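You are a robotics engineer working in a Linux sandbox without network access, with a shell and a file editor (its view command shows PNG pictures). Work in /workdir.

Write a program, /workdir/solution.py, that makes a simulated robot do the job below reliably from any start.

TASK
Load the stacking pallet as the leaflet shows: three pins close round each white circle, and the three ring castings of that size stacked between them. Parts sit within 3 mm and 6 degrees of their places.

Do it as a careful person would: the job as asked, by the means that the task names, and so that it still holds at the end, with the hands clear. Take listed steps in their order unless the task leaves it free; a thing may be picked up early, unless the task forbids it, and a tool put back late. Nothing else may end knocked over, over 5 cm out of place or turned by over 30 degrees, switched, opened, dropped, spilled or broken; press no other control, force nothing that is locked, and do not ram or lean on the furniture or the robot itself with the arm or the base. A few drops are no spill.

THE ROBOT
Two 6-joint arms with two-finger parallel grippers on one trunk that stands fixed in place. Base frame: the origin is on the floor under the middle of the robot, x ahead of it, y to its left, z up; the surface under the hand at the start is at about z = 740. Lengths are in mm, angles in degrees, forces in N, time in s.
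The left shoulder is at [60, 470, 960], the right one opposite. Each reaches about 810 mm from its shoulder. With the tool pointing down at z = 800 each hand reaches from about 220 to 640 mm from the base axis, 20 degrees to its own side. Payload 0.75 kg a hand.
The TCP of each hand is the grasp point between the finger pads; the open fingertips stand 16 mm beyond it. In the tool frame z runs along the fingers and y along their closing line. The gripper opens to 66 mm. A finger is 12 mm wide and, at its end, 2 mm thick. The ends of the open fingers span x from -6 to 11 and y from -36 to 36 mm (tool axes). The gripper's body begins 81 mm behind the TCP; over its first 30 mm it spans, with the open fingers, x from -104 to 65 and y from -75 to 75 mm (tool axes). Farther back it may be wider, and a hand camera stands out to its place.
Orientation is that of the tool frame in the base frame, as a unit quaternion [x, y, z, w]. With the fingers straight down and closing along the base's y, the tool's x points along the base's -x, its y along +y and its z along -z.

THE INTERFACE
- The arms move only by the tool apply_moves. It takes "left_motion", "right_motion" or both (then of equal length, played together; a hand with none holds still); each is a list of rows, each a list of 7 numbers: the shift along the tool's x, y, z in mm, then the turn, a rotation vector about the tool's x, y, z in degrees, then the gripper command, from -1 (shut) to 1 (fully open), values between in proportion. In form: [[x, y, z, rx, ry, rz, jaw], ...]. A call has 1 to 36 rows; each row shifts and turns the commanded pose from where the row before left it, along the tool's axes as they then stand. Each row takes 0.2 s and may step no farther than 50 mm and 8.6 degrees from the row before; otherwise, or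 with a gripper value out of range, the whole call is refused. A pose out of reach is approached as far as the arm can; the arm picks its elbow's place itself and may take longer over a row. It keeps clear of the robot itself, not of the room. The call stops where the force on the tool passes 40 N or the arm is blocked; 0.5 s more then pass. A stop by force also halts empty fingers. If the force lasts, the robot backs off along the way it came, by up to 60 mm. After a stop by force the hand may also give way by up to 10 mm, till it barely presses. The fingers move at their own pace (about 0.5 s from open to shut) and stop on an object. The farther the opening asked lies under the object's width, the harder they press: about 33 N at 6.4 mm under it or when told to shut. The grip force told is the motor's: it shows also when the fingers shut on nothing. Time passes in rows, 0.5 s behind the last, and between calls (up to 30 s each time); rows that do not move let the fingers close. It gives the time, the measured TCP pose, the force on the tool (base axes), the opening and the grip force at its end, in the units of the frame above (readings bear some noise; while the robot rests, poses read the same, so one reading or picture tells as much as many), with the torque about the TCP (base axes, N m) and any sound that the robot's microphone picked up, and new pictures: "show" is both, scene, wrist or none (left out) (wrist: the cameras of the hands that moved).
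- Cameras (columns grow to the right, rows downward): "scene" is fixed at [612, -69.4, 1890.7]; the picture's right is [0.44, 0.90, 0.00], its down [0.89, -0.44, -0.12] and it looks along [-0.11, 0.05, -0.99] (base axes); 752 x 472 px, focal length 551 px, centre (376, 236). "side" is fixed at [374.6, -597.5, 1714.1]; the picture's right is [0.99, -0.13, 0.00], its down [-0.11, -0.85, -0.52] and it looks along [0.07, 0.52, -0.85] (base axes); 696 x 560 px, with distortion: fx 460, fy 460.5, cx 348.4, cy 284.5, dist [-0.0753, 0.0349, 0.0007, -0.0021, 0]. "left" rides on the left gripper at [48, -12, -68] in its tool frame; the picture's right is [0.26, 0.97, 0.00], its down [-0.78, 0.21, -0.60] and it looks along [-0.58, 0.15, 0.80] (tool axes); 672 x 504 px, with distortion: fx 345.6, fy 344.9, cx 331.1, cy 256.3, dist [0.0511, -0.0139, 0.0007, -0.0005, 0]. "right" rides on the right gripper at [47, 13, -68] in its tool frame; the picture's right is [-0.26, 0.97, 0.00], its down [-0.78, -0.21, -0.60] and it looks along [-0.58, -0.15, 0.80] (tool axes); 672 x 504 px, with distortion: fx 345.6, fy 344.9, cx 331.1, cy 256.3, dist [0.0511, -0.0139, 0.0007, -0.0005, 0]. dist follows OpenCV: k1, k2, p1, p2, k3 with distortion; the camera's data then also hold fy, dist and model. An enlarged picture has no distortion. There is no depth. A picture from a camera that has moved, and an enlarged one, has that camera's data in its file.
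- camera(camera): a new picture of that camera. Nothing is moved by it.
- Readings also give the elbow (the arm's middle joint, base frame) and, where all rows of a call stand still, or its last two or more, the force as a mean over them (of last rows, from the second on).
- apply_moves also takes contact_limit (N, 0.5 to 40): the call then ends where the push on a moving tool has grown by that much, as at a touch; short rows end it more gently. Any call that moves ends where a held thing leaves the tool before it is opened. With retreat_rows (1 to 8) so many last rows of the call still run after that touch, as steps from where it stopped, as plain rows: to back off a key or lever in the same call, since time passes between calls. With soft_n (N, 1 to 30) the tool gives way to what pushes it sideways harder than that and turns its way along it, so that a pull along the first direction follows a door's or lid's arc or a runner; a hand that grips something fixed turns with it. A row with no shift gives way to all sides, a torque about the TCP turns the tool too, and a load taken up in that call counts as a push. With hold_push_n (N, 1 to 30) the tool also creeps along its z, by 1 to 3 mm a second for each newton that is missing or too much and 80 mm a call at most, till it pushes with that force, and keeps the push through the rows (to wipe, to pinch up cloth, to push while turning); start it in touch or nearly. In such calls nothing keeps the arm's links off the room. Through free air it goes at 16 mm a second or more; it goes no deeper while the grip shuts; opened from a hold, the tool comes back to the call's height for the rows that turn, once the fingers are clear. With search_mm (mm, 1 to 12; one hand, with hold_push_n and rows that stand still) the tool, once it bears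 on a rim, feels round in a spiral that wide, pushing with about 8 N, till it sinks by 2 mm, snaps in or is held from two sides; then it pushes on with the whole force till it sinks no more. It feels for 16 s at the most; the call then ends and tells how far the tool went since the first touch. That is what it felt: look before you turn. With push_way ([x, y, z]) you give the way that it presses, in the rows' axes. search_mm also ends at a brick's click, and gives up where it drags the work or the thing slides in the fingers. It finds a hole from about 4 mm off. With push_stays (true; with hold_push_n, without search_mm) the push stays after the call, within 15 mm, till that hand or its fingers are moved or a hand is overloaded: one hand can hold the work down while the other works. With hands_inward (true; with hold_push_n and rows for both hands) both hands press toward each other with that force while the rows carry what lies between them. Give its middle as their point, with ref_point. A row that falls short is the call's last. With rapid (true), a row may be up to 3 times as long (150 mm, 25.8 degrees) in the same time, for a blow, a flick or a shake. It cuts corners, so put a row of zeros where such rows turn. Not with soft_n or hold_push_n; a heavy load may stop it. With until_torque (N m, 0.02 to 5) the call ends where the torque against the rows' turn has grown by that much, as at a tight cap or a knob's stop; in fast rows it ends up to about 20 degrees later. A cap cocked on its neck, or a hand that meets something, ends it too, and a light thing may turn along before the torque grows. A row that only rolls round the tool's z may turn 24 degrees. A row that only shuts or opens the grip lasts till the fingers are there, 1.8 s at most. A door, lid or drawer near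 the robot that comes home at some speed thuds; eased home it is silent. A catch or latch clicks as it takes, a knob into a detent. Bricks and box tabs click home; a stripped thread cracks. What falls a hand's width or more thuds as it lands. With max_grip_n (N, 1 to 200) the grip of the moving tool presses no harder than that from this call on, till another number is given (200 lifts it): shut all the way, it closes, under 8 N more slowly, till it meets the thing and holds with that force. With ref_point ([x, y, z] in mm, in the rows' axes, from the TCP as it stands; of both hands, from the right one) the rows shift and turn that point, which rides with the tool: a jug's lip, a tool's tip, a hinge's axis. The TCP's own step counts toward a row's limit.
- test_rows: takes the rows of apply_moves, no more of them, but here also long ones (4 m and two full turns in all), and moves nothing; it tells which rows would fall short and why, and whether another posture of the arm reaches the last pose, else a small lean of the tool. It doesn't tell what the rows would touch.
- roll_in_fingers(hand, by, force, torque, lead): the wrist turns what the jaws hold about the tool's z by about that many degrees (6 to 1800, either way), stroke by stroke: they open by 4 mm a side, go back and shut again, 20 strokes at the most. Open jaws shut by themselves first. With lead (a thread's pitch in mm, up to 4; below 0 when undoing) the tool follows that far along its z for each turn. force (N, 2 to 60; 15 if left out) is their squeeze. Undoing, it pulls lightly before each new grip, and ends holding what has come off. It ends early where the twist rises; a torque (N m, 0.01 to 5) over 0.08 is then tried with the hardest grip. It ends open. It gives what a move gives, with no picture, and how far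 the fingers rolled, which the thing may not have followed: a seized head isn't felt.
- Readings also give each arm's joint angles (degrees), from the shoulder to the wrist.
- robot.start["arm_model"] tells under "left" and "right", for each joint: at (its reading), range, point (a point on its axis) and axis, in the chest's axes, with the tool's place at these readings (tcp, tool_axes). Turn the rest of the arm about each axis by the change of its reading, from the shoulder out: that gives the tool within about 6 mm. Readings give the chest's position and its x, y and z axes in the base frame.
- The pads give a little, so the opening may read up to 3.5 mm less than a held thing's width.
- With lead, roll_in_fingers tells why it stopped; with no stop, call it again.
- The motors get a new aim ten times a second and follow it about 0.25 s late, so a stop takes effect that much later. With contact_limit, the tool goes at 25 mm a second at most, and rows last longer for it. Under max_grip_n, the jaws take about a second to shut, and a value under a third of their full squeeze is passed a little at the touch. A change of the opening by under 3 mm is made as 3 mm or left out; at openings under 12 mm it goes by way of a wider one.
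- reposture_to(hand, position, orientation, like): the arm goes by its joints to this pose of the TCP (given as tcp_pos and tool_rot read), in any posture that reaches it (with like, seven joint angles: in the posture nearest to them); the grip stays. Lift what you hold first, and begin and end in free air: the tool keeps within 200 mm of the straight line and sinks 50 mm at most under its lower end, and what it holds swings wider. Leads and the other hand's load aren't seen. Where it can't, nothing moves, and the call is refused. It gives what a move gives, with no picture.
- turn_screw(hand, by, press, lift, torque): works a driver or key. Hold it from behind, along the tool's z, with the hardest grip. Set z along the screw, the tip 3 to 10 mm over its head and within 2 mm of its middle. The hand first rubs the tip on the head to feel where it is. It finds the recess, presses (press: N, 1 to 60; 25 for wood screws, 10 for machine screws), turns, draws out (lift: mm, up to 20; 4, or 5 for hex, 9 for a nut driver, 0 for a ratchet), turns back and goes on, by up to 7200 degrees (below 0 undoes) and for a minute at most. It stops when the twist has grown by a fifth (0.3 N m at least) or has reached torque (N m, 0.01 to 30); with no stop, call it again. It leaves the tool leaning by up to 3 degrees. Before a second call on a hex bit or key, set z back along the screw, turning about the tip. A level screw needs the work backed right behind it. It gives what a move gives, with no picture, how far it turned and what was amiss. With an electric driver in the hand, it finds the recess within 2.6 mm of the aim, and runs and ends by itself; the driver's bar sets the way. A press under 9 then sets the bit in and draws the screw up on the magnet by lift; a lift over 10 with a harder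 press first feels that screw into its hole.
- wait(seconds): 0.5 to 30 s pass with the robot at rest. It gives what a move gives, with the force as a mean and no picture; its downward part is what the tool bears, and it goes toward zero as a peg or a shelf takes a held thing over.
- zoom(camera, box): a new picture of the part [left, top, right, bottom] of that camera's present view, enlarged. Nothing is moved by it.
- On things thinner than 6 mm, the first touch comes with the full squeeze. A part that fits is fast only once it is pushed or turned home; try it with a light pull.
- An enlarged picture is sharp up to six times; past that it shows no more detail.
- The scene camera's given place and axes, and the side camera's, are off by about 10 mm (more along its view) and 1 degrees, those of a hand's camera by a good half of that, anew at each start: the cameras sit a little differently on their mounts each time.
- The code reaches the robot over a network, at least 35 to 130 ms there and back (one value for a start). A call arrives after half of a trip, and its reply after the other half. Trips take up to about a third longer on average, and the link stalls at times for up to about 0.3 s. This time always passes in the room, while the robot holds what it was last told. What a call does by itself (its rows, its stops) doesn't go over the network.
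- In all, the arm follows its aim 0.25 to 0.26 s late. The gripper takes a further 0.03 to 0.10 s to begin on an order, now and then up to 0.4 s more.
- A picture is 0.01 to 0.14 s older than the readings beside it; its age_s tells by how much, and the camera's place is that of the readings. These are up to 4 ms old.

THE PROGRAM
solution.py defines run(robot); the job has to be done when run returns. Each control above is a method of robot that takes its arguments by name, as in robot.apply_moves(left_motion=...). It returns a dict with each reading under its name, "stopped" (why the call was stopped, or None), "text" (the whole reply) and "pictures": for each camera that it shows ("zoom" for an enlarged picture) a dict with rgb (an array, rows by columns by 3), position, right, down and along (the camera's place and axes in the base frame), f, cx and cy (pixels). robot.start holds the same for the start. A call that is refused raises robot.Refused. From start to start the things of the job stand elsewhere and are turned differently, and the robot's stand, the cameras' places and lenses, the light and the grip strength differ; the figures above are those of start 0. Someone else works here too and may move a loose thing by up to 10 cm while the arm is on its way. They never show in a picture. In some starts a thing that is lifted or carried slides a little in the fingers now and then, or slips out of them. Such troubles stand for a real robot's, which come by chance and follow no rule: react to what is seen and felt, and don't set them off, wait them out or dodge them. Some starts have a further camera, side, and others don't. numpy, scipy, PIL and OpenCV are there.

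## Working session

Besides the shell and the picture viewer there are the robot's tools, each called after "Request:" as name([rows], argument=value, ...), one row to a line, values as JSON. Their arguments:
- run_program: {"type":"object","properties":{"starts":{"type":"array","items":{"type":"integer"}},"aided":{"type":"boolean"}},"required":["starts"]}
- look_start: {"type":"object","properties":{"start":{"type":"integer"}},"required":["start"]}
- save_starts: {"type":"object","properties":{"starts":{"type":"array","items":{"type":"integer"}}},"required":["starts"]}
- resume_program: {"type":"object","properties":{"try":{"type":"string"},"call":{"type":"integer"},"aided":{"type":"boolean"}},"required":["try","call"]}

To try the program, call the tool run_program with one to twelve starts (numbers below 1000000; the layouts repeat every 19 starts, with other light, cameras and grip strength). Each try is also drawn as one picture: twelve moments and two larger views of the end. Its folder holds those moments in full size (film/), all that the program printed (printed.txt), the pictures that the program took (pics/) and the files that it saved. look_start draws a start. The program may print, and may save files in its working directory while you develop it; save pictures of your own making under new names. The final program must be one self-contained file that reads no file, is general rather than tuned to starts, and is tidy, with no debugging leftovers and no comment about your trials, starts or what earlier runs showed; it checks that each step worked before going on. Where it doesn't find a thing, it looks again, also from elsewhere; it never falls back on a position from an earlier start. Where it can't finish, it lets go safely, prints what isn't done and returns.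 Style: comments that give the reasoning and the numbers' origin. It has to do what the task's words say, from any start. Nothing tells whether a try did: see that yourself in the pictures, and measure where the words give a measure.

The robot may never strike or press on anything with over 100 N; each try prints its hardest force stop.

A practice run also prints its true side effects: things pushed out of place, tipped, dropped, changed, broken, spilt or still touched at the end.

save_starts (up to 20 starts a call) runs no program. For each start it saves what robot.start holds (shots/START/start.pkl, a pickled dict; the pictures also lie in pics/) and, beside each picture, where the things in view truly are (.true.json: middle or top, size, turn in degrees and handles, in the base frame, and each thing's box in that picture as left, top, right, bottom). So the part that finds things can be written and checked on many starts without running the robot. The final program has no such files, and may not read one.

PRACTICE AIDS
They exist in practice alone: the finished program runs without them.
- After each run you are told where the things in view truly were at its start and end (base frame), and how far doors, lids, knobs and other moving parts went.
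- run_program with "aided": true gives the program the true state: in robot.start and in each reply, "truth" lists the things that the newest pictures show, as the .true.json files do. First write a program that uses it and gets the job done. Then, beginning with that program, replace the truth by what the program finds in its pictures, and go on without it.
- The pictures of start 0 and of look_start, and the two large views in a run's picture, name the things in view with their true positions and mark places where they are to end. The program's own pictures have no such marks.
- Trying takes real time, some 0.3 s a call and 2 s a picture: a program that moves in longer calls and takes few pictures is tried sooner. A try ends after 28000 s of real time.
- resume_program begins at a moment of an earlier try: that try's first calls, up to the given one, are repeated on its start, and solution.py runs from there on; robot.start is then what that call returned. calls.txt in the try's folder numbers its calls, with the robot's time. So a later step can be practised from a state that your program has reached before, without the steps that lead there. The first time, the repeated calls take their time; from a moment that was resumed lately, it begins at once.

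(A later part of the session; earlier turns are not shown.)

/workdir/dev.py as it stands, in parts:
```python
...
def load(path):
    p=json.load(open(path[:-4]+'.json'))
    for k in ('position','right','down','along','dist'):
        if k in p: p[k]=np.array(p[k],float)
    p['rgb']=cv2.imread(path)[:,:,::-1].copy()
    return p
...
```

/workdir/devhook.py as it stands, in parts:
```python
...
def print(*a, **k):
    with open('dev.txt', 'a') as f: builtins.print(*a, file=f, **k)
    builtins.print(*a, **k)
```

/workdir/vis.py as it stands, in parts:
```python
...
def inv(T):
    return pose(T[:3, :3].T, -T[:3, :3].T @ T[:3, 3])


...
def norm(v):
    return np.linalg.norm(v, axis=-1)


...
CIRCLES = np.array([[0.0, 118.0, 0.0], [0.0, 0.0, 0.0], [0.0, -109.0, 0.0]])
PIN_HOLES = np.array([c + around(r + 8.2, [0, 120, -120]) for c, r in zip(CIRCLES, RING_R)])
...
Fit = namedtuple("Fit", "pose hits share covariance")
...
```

Request:
run_program(starts=[55,56,57,58,59,60,61,62,63,64,65,66], aided=true)

```text
start 55: the program ran to its end; ended at 1415 s after 645 calls; force stops 0; side effects: none; picture: runs/031_start55/film.png
truly, at the start (base frame, mm): locating pin middle [353.0, -185.0, 781.0], turned -115.0 degrees; locating pin middle [334.0, -224.0, 781.0], turned -115.0 degrees; locating pin middle [315.0, -264.0, 781.0], turned -115.0 degrees; locating pin middle [393.0, -204.0, 781.0], turned -115.0 degrees; locating pin middle [374.0, -243.0, 781.0], turned -115.0 degrees; locating pin middle [355.0, -283.0, 781.0], turned -115.0 degrees; locating pin middle [433.0, -223.0, 781.0], turned -115.0 degrees; locating pin middle [414.0, -262.0, 781.0], turned -115.0 degrees; locating pin middle [395.0, -302.0, 781.0], turned -115.0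 degrees; large ring casting middle [423.0, 215.0, 748.0], turned -61.0 degrees; large ring casting middle [563.0, 447.0, 748.0], turned -87.0 degrees; large ring casting middle [404.0, -403.0, 748.0], turned 100.0 degrees; medium ring casting middle [444.0, 378.0, 748.0], turned -72.0 degrees; medium ring casting middle [554.0, 332.0, 748.0], turned -81.0 degrees; medium ring casting middle [511.0, -399.0, 748.0], turned -10.0 degrees; small ring casting middle [781.0, 373.0, 748.0], turned -122.0 degrees
truly, at the end (base frame, mm): locating pin middle [495.0, 156.0, 784.0], turned -44.0 degrees; locating pin middle [501.0, -148.0, 784.0], turned -81.0 degrees; locating pin middle [501.0, -82.0, 784.0], turned 178.0 degrees; locating pin middle [498.0, 32.0, 784.0], turned -53.0 degrees; locating pin middle [558.0, -115.0, 784.0], turned -176.0 degrees; locating pin middle [498.0, -44.0, 784.0], turned -163.0 degrees; locating pin middle [564.0, -6.0, 784.0], turned -158.0 degrees; locating pin middle [495.0, 69.0, 784.0], turned -151.0 degrees; locating pin middle [571.0, 112.0, 784.0], turned -160.0 degrees; large ring casting middle [521.0, 112.0, 788.0], turned 5.0 degrees; large ring casting middle [519.0, 113.0, 772.0], turned -164.0 degrees; large ring casting middle [520.0, 111.0, 804.0], turned 172.0 degrees; medium ring casting middle [521.0, -6.0, 804.0], turned -38.0 degrees; medium ring casting middle [519.0, -7.0, 788.0], turned -177.0 degrees; medium ring casting middle [520.0, -7.0, 772.0], turned 109.0 degrees; small ring casting middle [520.0, -114.0, 804.0], turned 47.0 degrees
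Setback: the large ring is not where it was
RECENTRE large ring (0, 2) [-1.6  1.7 -0. ] cost 0.1
RETRY
CUT right stopped in row 6 (right hand): the held thing left the tool; the commanded pose is now the [] 0.0 [320.7 -35.6 781.1]
Setback: the small ring slipped out of the right hand
RECENTRE small ring (2, 1) [-1.7 -1.7 -0. ] cost 0.7
END 18

start 56: the program ran to its end; ended at 1412 s after 650 calls; force stops 0; side effects: none; picture: runs/031_start56/film.png
truly, at the start (base frame, mm): locating pin middle [423.0, -233.0, 781.0], turned -75.0 degrees; locating pin middle [435.0, -276.0, 781.0], turned -75.0 degrees; locating pin middle [446.0, -318.0, 781.0], turned -75.0 degrees; locating pin middle [465.0, -222.0, 781.0], turned -75.0 degrees; locating pin middle [477.0, -264.0, 781.0], turned -75.0 degrees; locating pin middle [489.0, -307.0, 781.0], turned -75.0 degrees; locating pin middle [508.0, -210.0, 781.0], turned -75.0 degrees; locating pin middle [519.0, -253.0, 781.0], turned -75.0 degrees; locating pin middle [531.0, -295.0, 781.0], turned -75.0 degrees; large ring casting middle [399.0, 196.0, 748.0], turned 58.0 degrees; large ring casting middle [574.0, 417.0, 748.0], turned -66.0 degrees; large ring casting middle [426.0, -437.0, 748.0], turned -25.0 degrees; medium ring casting middle [451.0, 379.0, 748.0], turned 23.0 degrees; medium ring casting middle [533.0, 227.0, 748.0], turned -31.0 degrees; medium ring casting middle [593.0, -453.0, 748.0], turned 83.0 degrees; small ring casting middle [698.0, 397.0, 748.0], turned -111.0 degrees
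truly, at the end (base frame, mm): locating pin middle [570.0, 112.0, 784.0], turned 11.0 degrees; locating pin middle [558.0, -115.0, 784.0], turned -7.0 degrees; locating pin middle [564.0, -6.0, 784.0], turned -99.0 degrees; locating pin middle [495.0, 155.0, 784.0], turned 35.0 degrees; locating pin middle [501.0, -148.0, 784.0], turned -67.0 degrees; locating pin middle [498.0, 32.0, 784.0], turned -99.0 degrees; locating pin middle [495.0, 69.0, 784.0], turned -6.0 degrees; locating pin middle [501.0, -82.0, 784.0], turned -33.0 degrees; locating pin middle [498.0, -45.0, 784.0], turned -95.0 degrees; large ring casting middle [520.0, 111.0, 788.0], turned -23.0 degrees; large ring casting middle [520.0, 112.0, 772.0], turned -133.0 degrees; large ring casting middle [521.0, 111.0, 804.0], turned 19.0 degrees; medium ring casting middle [519.0, -6.0, 804.0], turned 46.0 degrees; medium ring casting middle [520.0, -6.0, 788.0], turned -14.0 degrees; medium ring casting middle [520.0, -6.0, 772.0], turned -172.0 degrees; small ring casting middle [519.0, -114.0, 788.0], turned -68.0 degrees
Setback: the pin sticks
RETRY
RECENTRE small ring (2, 1) [-1.9 -1.5 -0. ] cost 0.8
END 18

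start 57: the program ran to its end; ended at 1226 s after 550 calls; force stops 0; side effects: none; picture: runs/031_start57/film.png
truly, at the start (base frame, mm): locating pin middle [330.0, -163.0, 781.0], turned -77.0 degrees; locating pin middle [340.0, -206.0, 781.0], turned -77.0 degrees; locating pin middle [350.0, -249.0, 781.0], turned -77.0 degrees; locating pin middle [373.0, -153.0, 781.0], turned -77.0 degrees; locating pin middle [383.0, -196.0, 781.0], turned -77.0 degrees; locating pin middle [393.0, -239.0, 781.0], turned -77.0 degrees; locating pin middle [416.0, -143.0, 781.0], turned -77.0 degrees; locating pin middle [426.0, -186.0, 781.0], turned -77.0 degrees; locating pin middle [436.0, -229.0, 781.0], turned -77.0 degrees; large ring casting middle [441.0, 275.0, 748.0], turned -93.0 degrees; large ring casting middle [592.0, 444.0, 748.0], turned 88.0 degrees; large ring casting middle [407.0, -435.0, 748.0], turned -32.0 degrees; medium ring casting middle [383.0, 383.0, 748.0], turned -121.0 degrees; medium ring casting middle [582.0, 312.0, 748.0], turned -65.0 degrees; medium ring casting middle [658.0, -398.0, 748.0], turned -22.0 degrees; small ring casting middle [709.0, 407.0, 748.0], turned -93.0 degrees
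truly, at the end (base frame, mm): locating pin middle [570.0, 112.0, 784.0], turned -82.0 degrees; locating pin middle [564.0, -6.0, 784.0], turned -31.0 degrees; locating pin middle [559.0, -115.0, 784.0], turned -13.0 degrees; locating pin middle [495.0, 155.0, 784.0], turned -22.0 degrees; locating pin middle [498.0, 33.0, 784.0], turned -12.0 degrees; locating pin middle [501.0, -82.0, 784.0], turned -8.0 degrees; locating pin middle [495.0, 69.0, 784.0], turned -17.0 degrees; locating pin middle [498.0, -44.0, 784.0], turned -12.0 degrees; locating pin middle [501.0, -148.0, 784.0], turned -64.0 degrees; large ring casting middle [520.0, 111.0, 788.0], turned 173.0 degrees; large ring casting middle [521.0, 113.0, 772.0], turned 26.0 degrees; large ring casting middle [520.0, 112.0, 804.0], turned 82.0 degrees; medium ring casting middle [519.0, -4.0, 804.0], turned 130.0 degrees; medium ring casting middle [519.0, -6.0, 788.0], turned -159.0 degrees; medium ring casting middle [520.0, -5.0, 772.0], turned 7.0 degrees; small ring casting middle [520.0, -114.0, 788.0], turned -168.0 degrees
END 18

start 58: the program ran to its end; ended at 1475 s after 682 calls; force stops 0; side effects: none; picture: runs/031_start58/film.png
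truly, at the start (base frame, mm): locating pin middle [452.0, -223.0, 781.0], turned -82.0 degrees; locating pin middle [459.0, -267.0, 781.0], turned -82.0 degrees; locating pin middle [465.0, -310.0, 781.0], turned -82.0 degrees; locating pin middle [496.0, -217.0, 781.0], turned -82.0 degrees; locating pin middle [502.0, -261.0, 781.0], turned -82.0 degrees; locating pin middle [508.0, -304.0, 781.0], turned -82.0 degrees; locating pin middle [540.0, -211.0, 781.0], turned -82.0 degrees; locating pin middle [546.0, -254.0, 781.0], turned -82.0 degrees; locating pin middle [552.0, -298.0, 781.0], turned -82.0 degrees; large ring casting middle [436.0, 231.0, 748.0], turned -90.0 degrees; large ring casting middle [580.0, 385.0, 748.0], turned -50.0 degrees; large ring casting middle [464.0, -443.0, 748.0], turned -102.0 degrees; medium ring casting middle [329.0, 381.0, 748.0], turned -76.0 degrees; medium ring casting middle [546.0, 243.0, 748.0], turned -38.0 degrees; medium ring casting middle [650.0, -405.0, 748.0], turned -37.0 degrees; small ring casting middle [751.0, 392.0, 748.0], turned -85.0 degrees
truly, at the end (base frame, mm): locating pin middle [571.0, 112.0, 784.0], turned 9.0 degrees; locating pin middle [564.0, -6.0, 784.0], turned -17.0 degrees; locating pin middle [558.0, -115.0, 784.0], turned -8.0 degrees; locating pin middle [495.0, 155.0, 784.0], turned 35.0 degrees; locating pin middle [498.0, 33.0, 784.0], turned -6.0 degrees; locating pin middle [501.0, -148.0, 784.0], turned -65.0 degrees; locating pin middle [495.0, 69.0, 784.0], turned -11.0 degrees; locating pin middle [498.0, -45.0, 784.0], turned -10.0 degrees; locating pin middle [501.0, -82.0, 784.0], turned -29.0 degrees; large ring casting middle [520.0, 113.0, 788.0], turned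 -43.0 degrees; large ring casting middle [521.0, 112.0, 772.0], turned -111.0 degrees; large ring casting middle [522.0, 111.0, 804.0], turned -39.0 degrees; medium ring casting middle [519.0, -7.0, 804.0], turned 6.0 degrees; medium ring casting middle [521.0, -6.0, 788.0], turned -136.0 degrees; medium ring casting middle [519.0, -5.0, 772.0], turned 57.0 degrees; small ring casting middle [519.0, -115.0, 788.0], turned -149.0 degrees
RETRY
RECENTRE large ring (0, 2) [-0.3  2.  -0. ] cost 0.1
RECENTRE medium ring (1, 0) [-3.  -0.5 -0. ] cost 8.4
END 18

start 59: the program ran to its end; ended at 1366 s after 617 calls; force stops 0; side effects: none; picture: runs/031_start59/film.png
truly, at the start (base frame, mm): locating pin middle [347.0, -207.0, 781.0], turned -94.0 degrees; locating pin middle [344.0, -251.0, 781.0], turned -94.0 degrees; locating pin middle [341.0, -295.0, 781.0], turned -94.0 degrees; locating pin middle [391.0, -210.0, 781.0], turned -94.0 degrees; locating pin middle [388.0, -254.0, 781.0], turned -94.0 degrees; locating pin middle [385.0, -298.0, 781.0], turned -94.0 degrees; locating pin middle [435.0, -213.0, 781.0], turned -94.0 degrees; locating pin middle [432.0, -257.0, 781.0], turned -94.0 degrees; locating pin middle [429.0, -301.0, 781.0], turned -94.0 degrees; large ring casting middle [350.0, 234.0, 748.0], turned -67.0 degrees; large ring casting middle [589.0, 408.0, 748.0], turned 7.0 degrees; large ring casting middle [356.0, -442.0, 748.0], turned -62.0 degrees; medium ring casting middle [352.0, 382.0, 748.0], turned -80.0 degrees; medium ring casting middle [489.0, 239.0, 748.0], turned -52.0 degrees; medium ring casting middle [617.0, -410.0, 748.0], turned 1.0 degrees; small ring casting middle [704.0, 394.0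, 748.0], turned -64.0 degrees
truly, at the end (base frame, mm): locating pin middle [498.0, -44.0, 784.0], turned -157.0 degrees; locating pin middle [558.0, -115.0, 784.0], turned -162.0 degrees; locating pin middle [501.0, -82.0, 784.0], turned -11.0 degrees; locating pin middle [495.0, 155.0, 784.0], turned -53.0 degrees; locating pin middle [498.0, 32.0, 784.0], turned -126.0 degrees; locating pin middle [501.0, -148.0, 784.0], turned -21.0 degrees; locating pin middle [570.0, 112.0, 784.0], turned -6.0 degrees; locating pin middle [495.0, 69.0, 784.0], turned -128.0 degrees; locating pin middle [565.0, -6.0, 784.0], turned -125.0 degrees; large ring casting middle [521.0, 111.0, 788.0], turned 31.0 degrees; large ring casting middle [520.0, 112.0, 772.0], turned -70.0 degrees; large ring casting middle [520.0, 112.0, 804.0], turned -76.0 degrees; medium ring casting middle [522.0, -5.0, 804.0], turned -33.0 degrees; medium ring casting middle [521.0, -6.0, 788.0], turned -17.0 degrees; medium ring casting middle [521.0, -7.0, 772.0], turned 100.0 degrees; small ring casting middle [520.0, -115.0, 788.0], turned -157.0 degrees
RETRY
RECENTRE large ring (0, 1) [ 1.1 -2.  -0. ] cost 0.0
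END 18

start 60: the program ran to its end; ended at 1428 s after 652 calls; force stops 0; side effects: none; picture: runs/031_start60/film.png
truly, at the start (base frame, mm): locating pin middle [302.0, -293.0, 781.0], turned -65.0 degrees; locating pin middle [320.0, -333.0, 781.0], turned -65.0 degrees; locating pin middle [338.0, -373.0, 781.0], turned -65.0 degrees; locating pin middle [342.0, -275.0, 781.0], turned -65.0 degrees; locating pin middle [360.0, -315.0, 781.0], turned -65.0 degrees; locating pin middle [378.0, -355.0, 781.0], turned -65.0 degrees; locating pin middle [382.0, -257.0, 781.0], turned -65.0 degrees; locating pin middle [400.0, -297.0, 781.0], turned -65.0 degrees; locating pin middle [418.0, -337.0, 781.0], turned -65.0 degrees; large ring casting middle [413.0, 155.0, 748.0], turned -82.0 degrees; large ring casting middle [580.0, 285.0, 748.0], turned -50.0 degrees; large ring casting middle [443.0, -524.0, 748.0], turned 16.0 degrees; medium ring casting middle [406.0, 274.0, 748.0], turned -99.0 degrees; medium ring casting middle [594.0, 138.0, 748.0], turned 98.0 degrees; medium ring casting middle [593.0, -533.0, 748.0], turned -22.0 degrees; small ring casting middle [730.0, 266.0, 748.0], turned -72.0 degrees
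truly, at the end (base frame, mm): locating pin middle [501.0, -248.0, 784.0], turned -76.0 degrees; locating pin middle [565.0, -106.0, 784.0], turned -117.0 degrees; locating pin middle [571.0, 12.0, 784.0], turned -154.0 degrees; locating pin middle [501.0, -182.0, 784.0], turned -32.0 degrees; locating pin middle [498.0, -67.0, 784.0], turned -109.0 degrees; locating pin middle [495.0, 56.0, 784.0], turned -90.0 degrees; locating pin middle [558.0, -215.0, 784.0], turned -29.0 degrees; locating pin middle [498.0, -144.0, 784.0], turned -113.0 degrees; locating pin middle [495.0, -31.0, 784.0], turned -102.0 degrees; large ring casting middle [519.0, 11.0, 788.0], turned -159.0 degrees; large ring casting middle [520.0, 13.0, 772.0], turned -88.0 degrees; large ring casting middle [520.0, 10.0, 804.0], turned 5.0 degrees; medium ring casting middle [519.0, -105.0, 788.0], turned -116.0 degrees; medium ring casting middle [520.0, -107.0, 804.0], turned 96.0 degrees; medium ring casting middle [520.0, -106.0, 772.0], turned 59.0 degrees; small ring casting middle [521.0, -216.0, 804.0], turned -94.0 degrees
RETRY
Setback: the right hand has no room or reach for the pin
unload pallet 15
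Setback: the large ring is not where it was
END 18

start 61: the program ran to its end; ended at 1389 s after 642 calls; force stops 0; side effects: none; picture: runs/031_start61/film.png
truly, at the start (base frame, mm): locating pin middle [422.0, -195.0, 781.0], turned -108.0 degrees; locating pin middle [409.0, -237.0, 781.0], turned -108.0 degrees; locating pin middle [396.0, -279.0, 781.0], turned -108.0 degrees; locating pin middle [464.0, -208.0, 781.0], turned -108.0 degrees; locating pin middle [451.0, -250.0, 781.0], turned -108.0 degrees; locating pin middle [437.0, -292.0, 781.0], turned -108.0 degrees; locating pin middle [506.0, -222.0, 781.0], turned -108.0 degrees; locating pin middle [493.0, -263.0, 781.0], turned -108.0 degrees; locating pin middle [479.0, -305.0, 781.0], turned -108.0 degrees; large ring casting middle [330.0, 204.0, 748.0], turned 51.0 degrees; large ring casting middle [577.0, 429.0, 748.0], turned -56.0 degrees; large ring casting middle [448.0, -423.0, 748.0], turned -3.0 degrees; medium ring casting middle [350.0, 369.0, 748.0], turned -119.0 degrees; medium ring casting middle [500.0, 295.0, 748.0], turned -60.0 degrees; medium ring casting middle [671.0, -428.0, 748.0], turned -149.0 degrees; small ring casting middle [724.0, 399.0, 748.0], turned -116.0 degrees
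truly, at the end (base frame, mm): locating pin middle [565.0, -6.0, 784.0], turned -34.0 degrees; locating pin middle [501.0, -148.0, 784.0], turned -113.0 degrees; locating pin middle [558.0, -115.0, 784.0], turned -160.0 degrees; locating pin middle [498.0, 33.0, 784.0], turned -30.0 degrees; locating pin middle [501.0, -81.0, 784.0], turned -43.0 degrees; locating pin middle [498.0, -44.0, 784.0], turned -169.0 degrees; locating pin middle [495.0, 69.0, 784.0], turned -149.0 degrees; locating pin middle [495.0, 156.0, 784.0], turned -131.0 degrees; locating pin middle [570.0, 112.0, 784.0], turned -152.0 degrees; large ring casting middle [521.0, 112.0, 788.0], turned 129.0 degrees; large ring casting middle [518.0, 112.0, 772.0], turned -127.0 degrees; large ring casting middle [521.0, 112.0, 804.0], turned 115.0 degrees; medium ring casting middle [519.0, -5.0, 804.0], turned -149.0 degrees; medium ring casting middle [521.0, -7.0, 788.0], turned -152.0 degrees; medium ring casting middle [520.0, -5.0, 772.0], turned -119.0 degrees; small ring casting middle [520.0, -115.0, 804.0], turned 110.0 degrees
RECENTRE medium ring (1, 0) [ 1.7 -1.1 -0. ] cost 9.0
RECENTRE medium ring (1, 0) [ 1.1  2.1 -0. ] cost 9.0
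END 18

start 62: the program ran to its end; ended at 1412 s after 648 calls; force stops 0; side effects: none; picture: runs/031_start62/film.png
truly, at the start (base frame, mm): locating pin middle [385.0, -123.0, 781.0], turned -85.0 degrees; locating pin middle [389.0, -167.0, 781.0], turned -85.0 degrees; locating pin middle [393.0, -211.0, 781.0], turned -85.0 degrees; locating pin middle [429.0, -119.0, 781.0], turned -85.0 degrees; locating pin middle [433.0, -163.0, 781.0], turned -85.0 degrees; locating pin middle [436.0, -207.0, 781.0], turned -85.0 degrees; locating pin middle [472.0, -115.0, 781.0], turned -85.0 degrees; locating pin middle [476.0, -159.0, 781.0], turned -85.0 degrees; locating pin middle [480.0, -203.0, 781.0], turned -85.0 degrees; large ring casting middle [432.0, 291.0, 748.0], turned -80.0 degrees; large ring casting middle [620.0, 443.0, 748.0], turned -55.0 degrees; large ring casting middle [442.0, -368.0, 748.0], turned -22.0 degrees; medium ring casting middle [421.0, 426.0, 748.0], turned 62.0 degrees; medium ring casting middle [584.0, 295.0, 748.0], turned -61.0 degrees; medium ring casting middle [602.0, -352.0, 748.0], turned 136.0 degrees; small ring casting middle [777.0, 486.0, 748.0], turned -164.0 degrees
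truly, at the end (base frame, mm): locating pin middle [620.0, 162.0, 784.0], turned -64.0 degrees; locating pin middle [615.0, 44.0, 784.0], turned -56.0 degrees; locating pin middle [551.0, -31.0, 784.0], turned -36.0 degrees; locating pin middle [545.0, 206.0, 784.0], turned -111.0 degrees; locating pin middle [548.0, 83.0, 784.0], turned -10.0 degrees; locating pin middle [551.0, -98.0, 784.0], turned -136.0 degrees; locating pin middle [545.0, 119.0, 784.0], turned -32.0 degrees; locating pin middle [548.0, 6.0, 784.0], turned -11.0 degrees; locating pin middle [609.0, -65.0, 784.0], turned -147.0 degrees; large ring casting middle [569.0, 163.0, 788.0], turned -176.0 degrees; large ring casting middle [570.0, 162.0, 772.0], turned -121.0 degrees; large ring casting middle [570.0, 162.0, 804.0], turned 79.0 degrees; medium ring casting middle [571.0, 43.0, 788.0], turned -40.0 degrees; medium ring casting middle [570.0, 44.0, 772.0], turned -60.0 degrees; medium ring casting middle [570.0, 43.0, 804.0], turned 107.0 degrees; small ring casting middle [570.0, -64.0, 804.0], turned 34.0 degrees
RETRY
RETRY
Setback: the small ring is not where it was
CUT right stopped in row 6 (right hand): the held thing left the tool; the commanded pose is now the [] 0.0 [417.2  36.3 875.1]
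Setback: the small ring slipped out of the right hand
END 18

start 63: the program ran to its end; ended at 1410 s after 614 calls; force stops 0; side effects: none; picture: runs/031_start63/film.png
truly, at the start (base frame, mm): locating pin middle [357.0, -230.0, 781.0], turned -92.0 degrees; locating pin middle [356.0, -274.0, 781.0], turned -92.0 degrees; locating pin middle [355.0, -318.0, 781.0], turned -92.0 degrees; locating pin middle [401.0, -231.0, 781.0], turned -92.0 degrees; locating pin middle [400.0, -275.0, 781.0], turned -92.0 degrees; locating pin middle [399.0, -319.0, 781.0], turned -92.0 degrees; locating pin middle [445.0, -232.0, 781.0], turned -92.0 degrees; locating pin middle [444.0, -276.0, 781.0], turned -92.0 degrees; locating pin middle [443.0, -320.0, 781.0], turned -92.0 degrees; large ring casting middle [394.0, 152.0, 748.0], turned -64.0 degrees; large ring casting middle [576.0, 432.0, 748.0], turned -65.0 degrees; large ring casting middle [423.0, -435.0, 748.0], turned 77.0 degrees; medium ring casting middle [449.0, 295.0, 748.0], turned -78.0 degrees; medium ring casting middle [571.0, 300.0, 748.0], turned 155.0 degrees; medium ring casting middle [568.0, -412.0, 748.0], turned -23.0 degrees; small ring casting middle [730.0, 366.0, 748.0], turned -27.0 degrees
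truly, at the end (base frame, mm): locating pin middle [570.0, 112.0, 784.0], turned -4.0 degrees; locating pin middle [498.0, -44.0, 784.0], turned -9.0 degrees; locating pin middle [501.0, -82.0, 784.0], turned -2.0 degrees; locating pin middle [495.0, 155.0, 784.0], turned 59.0 degrees; locating pin middle [558.0, -115.0, 784.0], turned -25.0 degrees; locating pin middle [501.0, -148.0, 784.0], turned -131.0 degrees; locating pin middle [495.0, 69.0, 784.0], turned -24.0 degrees; locating pin middle [564.0, -6.0, 784.0], turned -128.0 degrees; locating pin middle [498.0, 33.0, 784.0], turned -125.0 degrees; large ring casting middle [520.0, 112.0, 788.0], turned -129.0 degrees; large ring casting middle [521.0, 113.0, 772.0], turned -133.0 degrees; large ring casting middle [520.0, 112.0, 804.0], turned 153.0 degrees; medium ring casting middle [521.0, -6.0, 804.0], turned -179.0 degrees; medium ring casting middle [520.0, -6.0, 788.0], turned 68.0 degrees; medium ring casting middle [521.0, -5.0, 772.0], turned 83.0 degrees; small ring casting middle [519.0, -114.0, 788.0], turned -97.0 degrees
END 18

start 64: the program ran to its end; ended at 1379 s after 627 calls; force stops 0; side effects: none; picture: runs/031_start64/film.png
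truly, at the start (base frame, mm): locating pin middle [424.0, -244.0, 781.0], turned -123.0 degrees; locating pin middle [400.0, -281.0, 781.0], turned -123.0 degrees; locating pin middle [376.0, -318.0, 781.0], turned -123.0 degrees; locating pin middle [461.0, -268.0, 781.0], turned -123.0 degrees; locating pin middle [437.0, -305.0, 781.0], turned -123.0 degrees; locating pin middle [413.0, -342.0, 781.0], turned -123.0 degrees; locating pin middle [498.0, -291.0, 781.0], turned -123.0 degrees; locating pin middle [474.0, -328.0, 781.0], turned -123.0 degrees; locating pin middle [450.0, -365.0, 781.0], turned -123.0 degrees; large ring casting middle [410.0, 176.0, 748.0], turned -111.0 degrees; large ring casting middle [579.0, 355.0, 748.0], turned -46.0 degrees; large ring casting middle [449.0, -464.0, 748.0], turned 7.0 degrees; medium ring casting middle [455.0, 375.0, 748.0], turned -102.0 degrees; medium ring casting middle [555.0, 198.0, 748.0], turned -44.0 degrees; medium ring casting middle [597.0, -457.0, 748.0], turned -20.0 degrees; small ring casting middle [749.0, 341.0, 748.0], turned -112.0 degrees
truly, at the end (base frame, mm): locating pin middle [501.0, -131.0, 784.0], turned -147.0 degrees; locating pin middle [501.0, -198.0, 784.0], turned -115.0 degrees; locating pin middle [559.0, -165.0, 784.0], turned 172.0 degrees; locating pin middle [564.0, -56.0, 784.0], turned -65.0 degrees; locating pin middle [498.0, -94.0, 784.0], turned -49.0 degrees; locating pin middle [498.0, -17.0, 784.0], turned -160.0 degrees; locating pin middle [495.0, 19.0, 784.0], turned -144.0 degrees; locating pin middle [495.0, 105.0, 784.0], turned 135.0 degrees; locating pin middle [570.0, 62.0, 784.0], turned -150.0 degrees; large ring casting middle [520.0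, 62.0, 788.0], turned 164.0 degrees; large ring casting middle [520.0, 62.0, 772.0], turned -135.0 degrees; large ring casting middle [520.0, 62.0, 804.0], turned 125.0 degrees; medium ring casting middle [520.0, -54.0, 788.0], turned -162.0 degrees; medium ring casting middle [520.0, -56.0, 804.0], turned -4.0 degrees; medium ring casting middle [520.0, -55.0, 772.0], turned 71.0 degrees; small ring casting middle [520.0, -164.0, 804.0], turned -152.0 degrees
Setback: the block is not where it was
RETRY
END 18

start 65: the program ran to its end; ended at 1570 s after 668 calls; force stops 0; side effects: none; picture: runs/031_start65/film.png
truly, at the start (base frame, mm): locating pin middle [337.0, -213.0, 781.0], turned -63.0 degrees; locating pin middle [357.0, -253.0, 781.0], turned -63.0 degrees; locating pin middle [377.0, -292.0, 781.0], turned -63.0 degrees; locating pin middle [376.0, -193.0, 781.0], turned -63.0 degrees; locating pin middle [396.0, -232.0, 781.0], turned -63.0 degrees; locating pin middle [416.0, -272.0, 781.0], turned -63.0 degrees; locating pin middle [415.0, -173.0, 781.0], turned -63.0 degrees; locating pin middle [435.0, -212.0, 781.0], turned -63.0 degrees; locating pin middle [455.0, -251.0, 781.0], turned -63.0 degrees; large ring casting middle [352.0, 166.0, 748.0], turned -173.0 degrees; large ring casting middle [577.0, 427.0, 748.0], turned -44.0 degrees; large ring casting middle [438.0, -430.0, 748.0], turned 6.0 degrees; medium ring casting middle [330.0, 353.0, 748.0], turned -60.0 degrees; medium ring casting middle [501.0, 217.0, 748.0], turned -73.0 degrees; medium ring casting middle [662.0, -398.0, 748.0], turned -10.0 degrees; small ring casting middle [704.0, 414.0, 748.0], turned -64.0 degrees
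truly, at the end (base frame, mm): locating pin middle [570.0, 112.0, 784.0], turned 24.0 degrees; locating pin middle [558.0, -115.0, 784.0], turned -6.0 degrees; locating pin middle [498.0, 32.0, 784.0], turned -97.0 degrees; locating pin middle [495.0, 155.0, 784.0], turned -30.0 degrees; locating pin middle [501.0, -82.0, 784.0], turned 7.0 degrees; locating pin middle [498.0, -45.0, 784.0], turned -94.0 degrees; locating pin middle [495.0, 69.0, 784.0], turned -8.0 degrees; locating pin middle [501.0, -148.0, 784.0], turned -67.0 degrees; locating pin middle [564.0, -6.0, 784.0], turned -126.0 degrees; large ring casting middle [519.0, 112.0, 788.0], turned 110.0 degrees; large ring casting middle [521.0, 113.0, 772.0], turned -110.0 degrees; large ring casting middle [521.0, 111.0, 804.0], turned 68.0 degrees; medium ring casting middle [519.0, -6.0, 804.0], turned -128.0 degrees; medium ring casting middle [520.0, -7.0, 788.0], turned -54.0 degrees; medium ring casting middle [521.0, -6.0, 772.0], turned 14.0 degrees; small ring casting middle [520.0, -114.0, 788.0], turned -172.0 degrees
CUT right stopped in row 1 (right hand): the held thing left the tool; the commanded pose is now the [] 0.0 [ 413.4 -272.7  835.1]
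Setback: the pin slipped out of the right hand
GUESS block 3 -> ('block', array(3))
CUT right stopped in row 6 (right hand): the held thing left the tool; the commanded pose is now the [] 0.0 [ 352.8 -250.8  903. ]
Setback: the pin slipped out of the right hand
GUESS block 1 -> ('block', array(1))
CUT right stopped in row 3 (right hand): the held thing left the tool; the commanded pose is now the [] 0.0 [ 350.9 -251.3  860.8]
Setback: the pin slipped out of the right hand
GUESS block 1 -> ('block', array(1))
CUT left stopped in row 5 (left hand): the held thing left the tool; the commanded pose is now the  [] 0.0 [357.7 342.1 860.1]
Setback: the medium ring slipped out of the left hand
Setback: the small ring is not where it was
END 18

start 66: the program ran to its end; ended at 1269 s after 563 calls; force stops 0; side effects: none; picture: runs/031_start66/film.png
truly, at the start (base frame, mm): locating pin middle [318.0, -164.0, 781.0], turned -67.0 degrees; locating pin middle [336.0, -204.0, 781.0], turned -67.0 degrees; locating pin middle [353.0, -245.0, 781.0], turned -67.0 degrees; locating pin middle [359.0, -147.0, 781.0], turned -67.0 degrees; locating pin middle [376.0, -187.0, 781.0], turned -67.0 degrees; locating pin middle [394.0, -227.0, 781.0], turned -67.0 degrees; locating pin middle [399.0, -129.0, 781.0], turned -67.0 degrees; locating pin middle [417.0, -170.0, 781.0], turned -67.0 degrees; locating pin middle [434.0, -210.0, 781.0], turned -67.0 degrees; large ring casting middle [408.0, 264.0, 748.0], turned -116.0 degrees; large ring casting middle [575.0, 414.0, 748.0], turned -17.0 degrees; large ring casting middle [384.0, -369.0, 748.0], turned 12.0 degrees; medium ring casting middle [347.0, 390.0, 748.0], turned -100.0 degrees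; medium ring casting middle [535.0, 245.0, 748.0], turned -20.0 degrees; medium ring casting middle [646.0, -385.0, 748.0], turned -123.0 degrees; small ring casting middle [714.0, 420.0, 748.0], turned -74.0 degrees
truly, at the end (base frame, mm): locating pin middle [495.0, 69.0, 784.0], turned 26.0 degrees; locating pin middle [498.0, 33.0, 784.0], turned -12.0 degrees; locating pin middle [501.0, -82.0, 784.0], turned 3.0 degrees; locating pin middle [495.0, 156.0, 784.0], turned -58.0 degrees; locating pin middle [498.0, -44.0, 784.0], turned -9.0 degrees; locating pin middle [501.0, -148.0, 784.0], turned -58.0 degrees; locating pin middle [570.0, 112.0, 784.0], turned -61.0 degrees; locating pin middle [559.0, -115.0, 784.0], turned -119.0 degrees; locating pin middle [564.0, -6.0, 784.0], turned -131.0 degrees; large ring casting middle [520.0, 112.0, 788.0], turned -41.0 degrees; large ring casting middle [521.0, 112.0, 772.0], turned -88.0 degrees; large ring casting middle [521.0, 112.0, 804.0], turned 70.0 degrees; medium ring casting middle [518.0, -5.0, 804.0], turned 14.0 degrees; medium ring casting middle [521.0, -6.0, 788.0], turned -4.0 degrees; medium ring casting middle [520.0, -6.0, 772.0], turned -47.0 degrees; small ring casting middle [521.0, -116.0, 804.0], turned -76.0 degrees
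RETRY
END 18
```

```bash
cd /workdir && cat > t34.py <<'E'
from dev import *; import vis; from vis import *
R=[]
for run in sorted(glob.glob('runs/031_*')):
    L=pickle.load(open(run+'/log.pkl','rb'))
    # true pallet centre from all pins
    pins={tuple(t['centre'][:2]) for l in L if l['tag']=='placed' for t in l['truth'] or [] if t['name']=='locating pin'}
    pins=np.array(list(pins)); c=np.array([round(pins[:,0].min()+25,-1), 0]); H=PIN_HOLES.reshape(-1,3)[:,:2]
    c[1]=pins[:,1].max()-H[:,1].max()
    for _ in range(2):
        k=norm(pins[:,None]-(H+c)).argmin(1); dd=pins-H[k]-c; c=c+np.mean([dd[k==j].mean(0) for j in set(k)],0)
    extra=False; n=0; grp=0
    for l in L:
        if l['tag']=='more': extra=True; n=0
        if l['tag']=='enough': extra=False; grp+=1
        if l['tag']!='placed': continue
        n+=extra
        centre=c+CIRCLES[l['at'][0],:2]; z=772+16*l['at'][1]
        t=[t['centre'] for t in l['truth'] if 'ring' in t['name'] and abs(t['centre'][2]-z)<3 and norm(t['centre'][:2]-centre)<8]
        if not t: continue
        cam=l['tool']@inv(l['eye']); f=Fit(*l['fit'])
        R.append(dict(run=run,grp=grp,n=n*extra,at=l['at'],true=t[0][:2]-centre,d=l['d'],hits=f.hits,share=f.share,sight=cam[:3,3]-l['place'],cov=f.covariance,doubt=l['doubt'],arm=l['arm']))
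    print(run,c.round(2),end='; ')
pickle.dump(R,open('placed.pkl','wb'))
print()
for n in range(4):
    S=[r for r in R if r['n']==n]; G=[r for r in S if r['share']>.6 and r['hits']>25]
    e=np.array([r['d'][3:5]-r['true'] for r in G]); u=np.array([r['sight'][:2]/norm(r['sight'][:2]) for r in G]); v=u[:,::-1]*[-1,1]
    z=np.array([r['d'][5] for r in G]); a=(e*u).sum(1); b=(e*v).sum(1)
    g=e-np.array([r['sight'][:2]/r['sight'][2]*r['d'][5] for r in G])
    print(n,len(S),len(G),'mean',e.mean(0),'std',e.std(0),'along',a.mean().round(2),a.std().round(2),'across',b.mean().round(2),b.std().round(2),'z',z.mean().round(2),z.std().round(2),'corr',np.corrcoef(a,z)[0,1].round(2),'grounded rms',np.sqrt((g**2).mean(0)),'max',np.sort(norm(e))[-4:])
t=np.array([r['true'] for r in R if r['n']==1]); print('true final',t.std(0),np.sort(norm(t))[-8:])
E
python3 t34.py
```

```text
runs/031_start55 [520.06  -5.94]; runs/031_start56 [520.    -6.06]; runs/031_start57 [520.06  -5.89]; runs/031_start58 [520.11  -6.06]; runs/031_start59 [520.06  -6.  ]; runs/031_start60 [ 520.11 -105.83]; runs/031_start61 [520.06  -5.67]; runs/031_start62 [570.17  44.28]; runs/031_start63 [520.    -5.89]; runs/031_start64 [520.06 -55.78]; runs/031_start65 [520.    -6.06]; runs/031_start66 [520.06  -5.78]; 
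0 98 98 mean [-0.07 -0.09] std [0.41 0.54] along 0.06 0.49 across 0.05 0.47 z -0.46 0.4 corr 0.39 grounded rms [0.52 0.59] max [1.37 1.47 1.52 2.02]
1 84 84 mean [-0.26  0.16] std [0.48 0.42] along 0.3 0.52 across -0.09 0.36 z -0.29 0.38 corr 0.63 grounded rms [0.57 0.5 ] max [1.31 1.34 1.55 1.73]
2 84 84 mean [-0.19 -0.09] std [0.43 0.53] along 0.31 0.51 across -0.15 0.36 z -0.47 0.44 corr 0.25 grounded rms [0.46 0.89] max [1.39 1.41 1.44 1.74]
3 84 84 mean [-0.1   0.03] std [0.44 0.43] along 0.12 0.49 across -0.06 0.36 z -0.53 0.4 corr 0.67 grounded rms [0.52 0.6 ] max [1.17 1.28 1.31 1.42]
true final [0.81 0.8 ] [1.63 1.78 2.08 2.11 2.16 2.17 2.19 2.2 ]
```

```bash
cd /workdir && python3 - <<'E'
from dev import *; from vis import *
R=pickle.load(open('placed.pkl','rb'))
for r in R:
    e=r['d'][3:5]-r['true']
    if r['n']==0 and norm(e)>1.05: print(r['run'],r['at'],r['hits'],round(r['share'],2),'true',r['true'],'d',r['d'][3:],'doubt',np.sqrt(np.diag(r['doubt']))[3:],'fit',np.sqrt(np.diag(r['cov']))[3:])
G=[r for r in R if r['n']==0]
e=np.array([norm(r['d'][3:5]-r['true']) for r in G]); s=np.array([np.sqrt(np.diag(r['doubt'])[3:5].sum()) for r in G]); print(np.percentile(s,[10,50,90]),np.corrcoef(e,s)[0,1])
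E
grep -n -B12 -A8 "block is not" runs/031_start64/dev.txt | cut -c1-170; echo ------; grep -n -B10 -A14 "pin sticks" runs/031_start56/dev.txt | cut -c1-170; echo -----;  grep -n -B30 -A22 "no room" runs/031_start60/dev.txt | cut -c1-170
```

```text
runs/031_start55 (0, 2) 46 0.75 true [-1.06  0.94] d [-1.13 -0.35 -1.75] doubt [0.49 0.42 0.64] fit [0.17 0.11 0.18]
runs/031_start55 (1, 1) 66 0.92 true [-1.06 -1.06] d [ 0.05 -0.86 -1.2 ] doubt [0.53 0.54 0.49] fit [0.18 0.11 0.25]
runs/031_start56 (2, 1) 64 0.86 true [-1.   -0.94] d [-1.98 -1.44 -0.42] doubt [0.34 0.36 0.37] fit [0.09 0.09 0.18]
runs/031_start58 (0, 1) 47 0.84 true [-0.11  1.06] d [ 0.37 -0.33 -1.84] doubt [0.34 0.31 0.38] fit [0.29 0.18 0.27]
runs/031_start59 (1, 2) 61 0.92 true [1.94 1.  ] d [0.91 0.73 0.01] doubt [0.35 0.43 0.56] fit [0.18 0.1  0.18]
runs/031_start60 (0, 2) 72 0.95 true [-0.11 -2.17] d [-0.99 -0.93  0.01] doubt [0.62 0.52 1.  ] fit [0.13 0.11 0.15]
runs/031_start63 (2, 1) 84 0.88 true [-1.    0.89] d [-0.66 -0.32 -0.28] doubt [0.34 0.34 0.42] fit [0.1  0.12 0.26]
runs/031_start64 (1, 1) 71 0.92 true [-0.06  1.78] d [-0.24 -0.23 -0.07] doubt [0.42 0.76 0.49] fit [0.16 0.1  0.24]
runs/031_start66 (1, 2) 90 0.93 true [-2.06  0.78] d [-1.41 -0.43 -0.01] doubt [0.57 1.12 0.62] fit [0.11 0.1  0.15]
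runs/031_start66 (2, 2) 77 0.91 true [ 0.94 -1.22] d [ 0.34 -0.31 -0.02] doubt [0.38 0.39 0.41] fit [0.09 0.11 0.21]
[0.46 0.55 0.81] 0.13717023223518002
83-  held 60 0.79 [-1.3 -1.4] [-0.5  0.7  1.4] 
84-  held 68 0.88 [0.6 1.3] [ 1.5 -0.5 -0.5] 
85-  pallet True 236 0.83 [0.1 0.2 0. ] [-0.9  0.8 -0.9]
86-  held 61 0.78 [0.  0.1] [ 0.4 -0.  -0.1] 
87-  pallet True 153 0.81 [-0.2 -0.1 -0.1] [0.2 1.2 0.8]
88-  feel [ 0.7  0.1 -4.9]
89-  push [  0.6   0.3 -11.2]
90-  home [  1.3  -0.6 -16.3]
91-  sprang [-0.8  0.4 -0.1]
92-  pallet True 159 0.86 [ 0.   0.1 -0. ] [-0.2 -0.4 -0.1]
93-  pin 50 0.86 [ 0.1 -0.3] [ 0.7  0.6 -1.2]
94-plan pin 3 cost 1.1 right tilt 30 depth 26 block 5 -> pallet 3
95:  block 21 0.7   block 2 0.04 Setback: the block is not where it was
96-  survey 0.75 [(0, 582.0, 353.0), (0, 413.0, 173.0), (1, 557.0, 195.0), (1, 458.0, 373.0), (2, 752.0, 339.0), (2, 679.0, 170.0), (2, 582.0, -329.0), (1, 599.0, -461.0)
97-plan pin 3 cost 1.0 right tilt 33 depth 26 block 5 -> pallet 3
98-  block 19 0.73 [0.1] [-3.2  6. ]
99-  block 33 0.94 [-0.3] [0.2 0.1]
100-  by pin 58 1.0 [-0.1  0.6] [ 1.7 -0.9 -1.3]
101-  grip at [ 0.3 -0.3 -0.6]
102-  lifted 12.7 [ 0.1  0.3 26. ]
103-  held 51 0.66 [ 0.3 -0.1] [ 0.2 -0.3  0.3] 
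------
54-  sprang [-0.3 -0.1 -0.7]
55-  pallet True 267 0.89 [0. 0. 0.] [ 0.  -0.1 -0. ]
56-  pin 55 0.79 [-0.2 -0. ] [ 0.5  0.4 -1.2]
57-plan pin 1 cost 0.3 left tilt 27 depth 26 pallet 12 -> pallet 1
58-  pallet True 431 0.95 [ 0.1 -0.   0. ] [ 0.2 -0.4  0.8]
59-  pallet True 302 0.9 [0.  0.1 0. ] [ 0.  -0.1  0.1]
60-  by pin 56 0.8 [-0.1 -0.3] [ 0.1  0.  -0.6]
61-  grip at [ 0.2 -0.1 -0.2]
62-  lifted 12.8 [-3.   3.6  2.9]
63-  sprang [-0.2  0.9 -2. ]
64:Setback: the pin sticks
65-  survey 0.82 [(0, 575.0, 423.0), (0, 401.0, 202.0), (1, 452.0, 385.0), (1, 535.0, 233.0), (2, 693.0, 200.0), (2, 699.0, 403.0), (2, 640.0, -229.0), (1, 594.0, -448.0)
66-plan pin 1 cost 0.3 left tilt 27 depth 26 pallet 12 -> pallet 1
67-  pallet True 429 0.94 [-0.  -0.1  0. ] [0.2 0.  0. ]
68-  pallet True 307 0.9 [ 0.   0.  -0.1] [-0.3  0.1 -0.1]
69-  by pin 58 0.83 [-0.2 -0.5] [-0.1 -0.2 -0.7]
70-  grip at [-0.3  0.5 -1.4]
71-  lifted 12.8 [-1.8  1.2 23.8]
72-  held 49 0.91 [ 0.  -1.5] [-0.5 -0.   0.5] 
73-  held 44 0.81 [-0.1 -0.1] [-0.1  0.   0.1] 
74-  pallet True 246 0.93 [-0.1  0.3  0.1] [0.5 0.4 0.7]
75-  held 42 0.78 [ 0. -0.] [ 0.  -0.  -0.2] 
76-  pallet True 125 0.87 [-0.  -0.1 -0.1] [-0.2  0.1  0.2]
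77-  feel [ 3.1 -3.4  0.2]
78-  feel [ 2.3 -3.1  0.2]
-----
11-  held 51 0.57 [-0.5 -8.5] [-8.4 -0.2 -7.9] SLID
12-  held 68 0.79 [-0.  -3.9] [-7.2 -0.4 -1.3] SLID
13-  pallet True 279 0.87 [-0.1 -0.6  0.3] [-4.6 -2.  -3.9]
14-  held 63 0.74 [-0.1 -0.4] [-0.8  0.2  0.4] 
15-  pallet True 159 0.78 [-0.1 -0.1  0.2] [-4.1 -0.5 -3. ]
16-  feel [ 2.1  0.1 -0.4]
17-  feel [ 1.6 -0.3 -2.3]
18-  feel [-1.1 -1.3 -4.9]
19-  push [ 2.7 -1.6 -5.8]
20-  feel [-3.1 -1.8 -4.7]
21-  push [ 1.8 -1.5 -5.5]
22-  feel [-4.4  0.3 -4.5]
23-  push [ 1.1  0.1 -5.7]
24-  feel [-5.9 -0.4 -4.5]
25-  push [ 0.7  0.  -5.9]
26-  feel [-6.6 -0.8 -4.3]
27-  push [ 0.2 -0.7 -5.1]
28-  feel [-4.8  0.2 -6. ]
29-  push [ 1.7  0.1 -4.5]
30-  feel [-7.2  0.4 -5.2]
31-  push [ 0.4  0.1 -4.8]
32-  feel [-5.9  0.1 -8.1]
33-  push [ 0.9 -0.3 -4.7]
34-  feel [-7.9  0.3 -4.9]
35-  push [-1.  -0.4 -5. ]
36-  feel [-7.  -0.1 -5.4]
37-  push [ 0.9 -0.4 -4.6]
38-RETRY
39-  held 71 0.83 [ -0.2 -12.1] [-8.4  0.4  3.4] SLID
40-  pallet True 165 0.79 [ 0.  -0.   0.1] [-0.4 -0.1 -0.4]
41:Setback: the right hand has no room or reach for the pin
42-unload pallet 15
43-  held 66 0.76 [0.  0.3] [ 0.5 -0.2 -0.5] 
44-  pallet True 324 0.86 [-0.1  0.1 -0.2] [ 2.6 -0.9  3.2]
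45-  held 64 0.74 [0.2 0.3] [ 0.2 -0.1 -0.1] 
46-  pallet True 179 0.79 [ 0.1  0.  -0. ] [-0.   0.6  0.3]
47-  feel [ 1.1  0.2 -6.9]
48-  push [  1.4   0.  -13. ]
49-  home [  6.9  -0.2 -16.3]
50-  sprang [-1.2  0.1 -1.2]
51-  pallet True 287 0.84 [-0.   0.   0.1] [-0.1 -0.2 -0.5]
52-  pin 58 0.83 [0.2 0.4] [ 0.4  0.2 -1.8]
53-  survey 0.85 [(0, 573.0, 288.0), (0, 406.0, 158.0), (1, 587.0, 141.0), (1, 399.0, 277.0), (2, 723.0, 269.0), (1, 586.0, -531.0), (2, 653.0, -357.0), (2, 686.0, 174.0)
54-plan pin 0 cost 2.7 right tilt 42 depth 26 pallet 15 -> pallet 0
55-  pallet True 547 0.91 [-0.4  0.2 -0. ] [-1.   1.3  0.8]
56-  pallet True 346 0.93 [-0.  -0.1  0.1] [0.1 0.2 0.4]
57-  by pin 60 0.86 [-0.  0.] [ 0.3  0.9 -0.5]
58-  grip at [-0.   0.9  0.3]
59-  lifted 12.8 [-1.6  0.6 27.2]
60-  held 57 0.89 [-1.1 -1.3] [-0.3  0.4 -0.2] 
61-  held 55 0.86 [-0.   0.4] [ 0.3  0.1 -0. ] 
62-  pallet False 109 0.9 [ 0.2 -0.1 -0.2] [-1.  -1.4 -1.6]
63-  held 53 0.82 [ 0.5 -0.1] [-0.3 -0.4 -0. ] 
```

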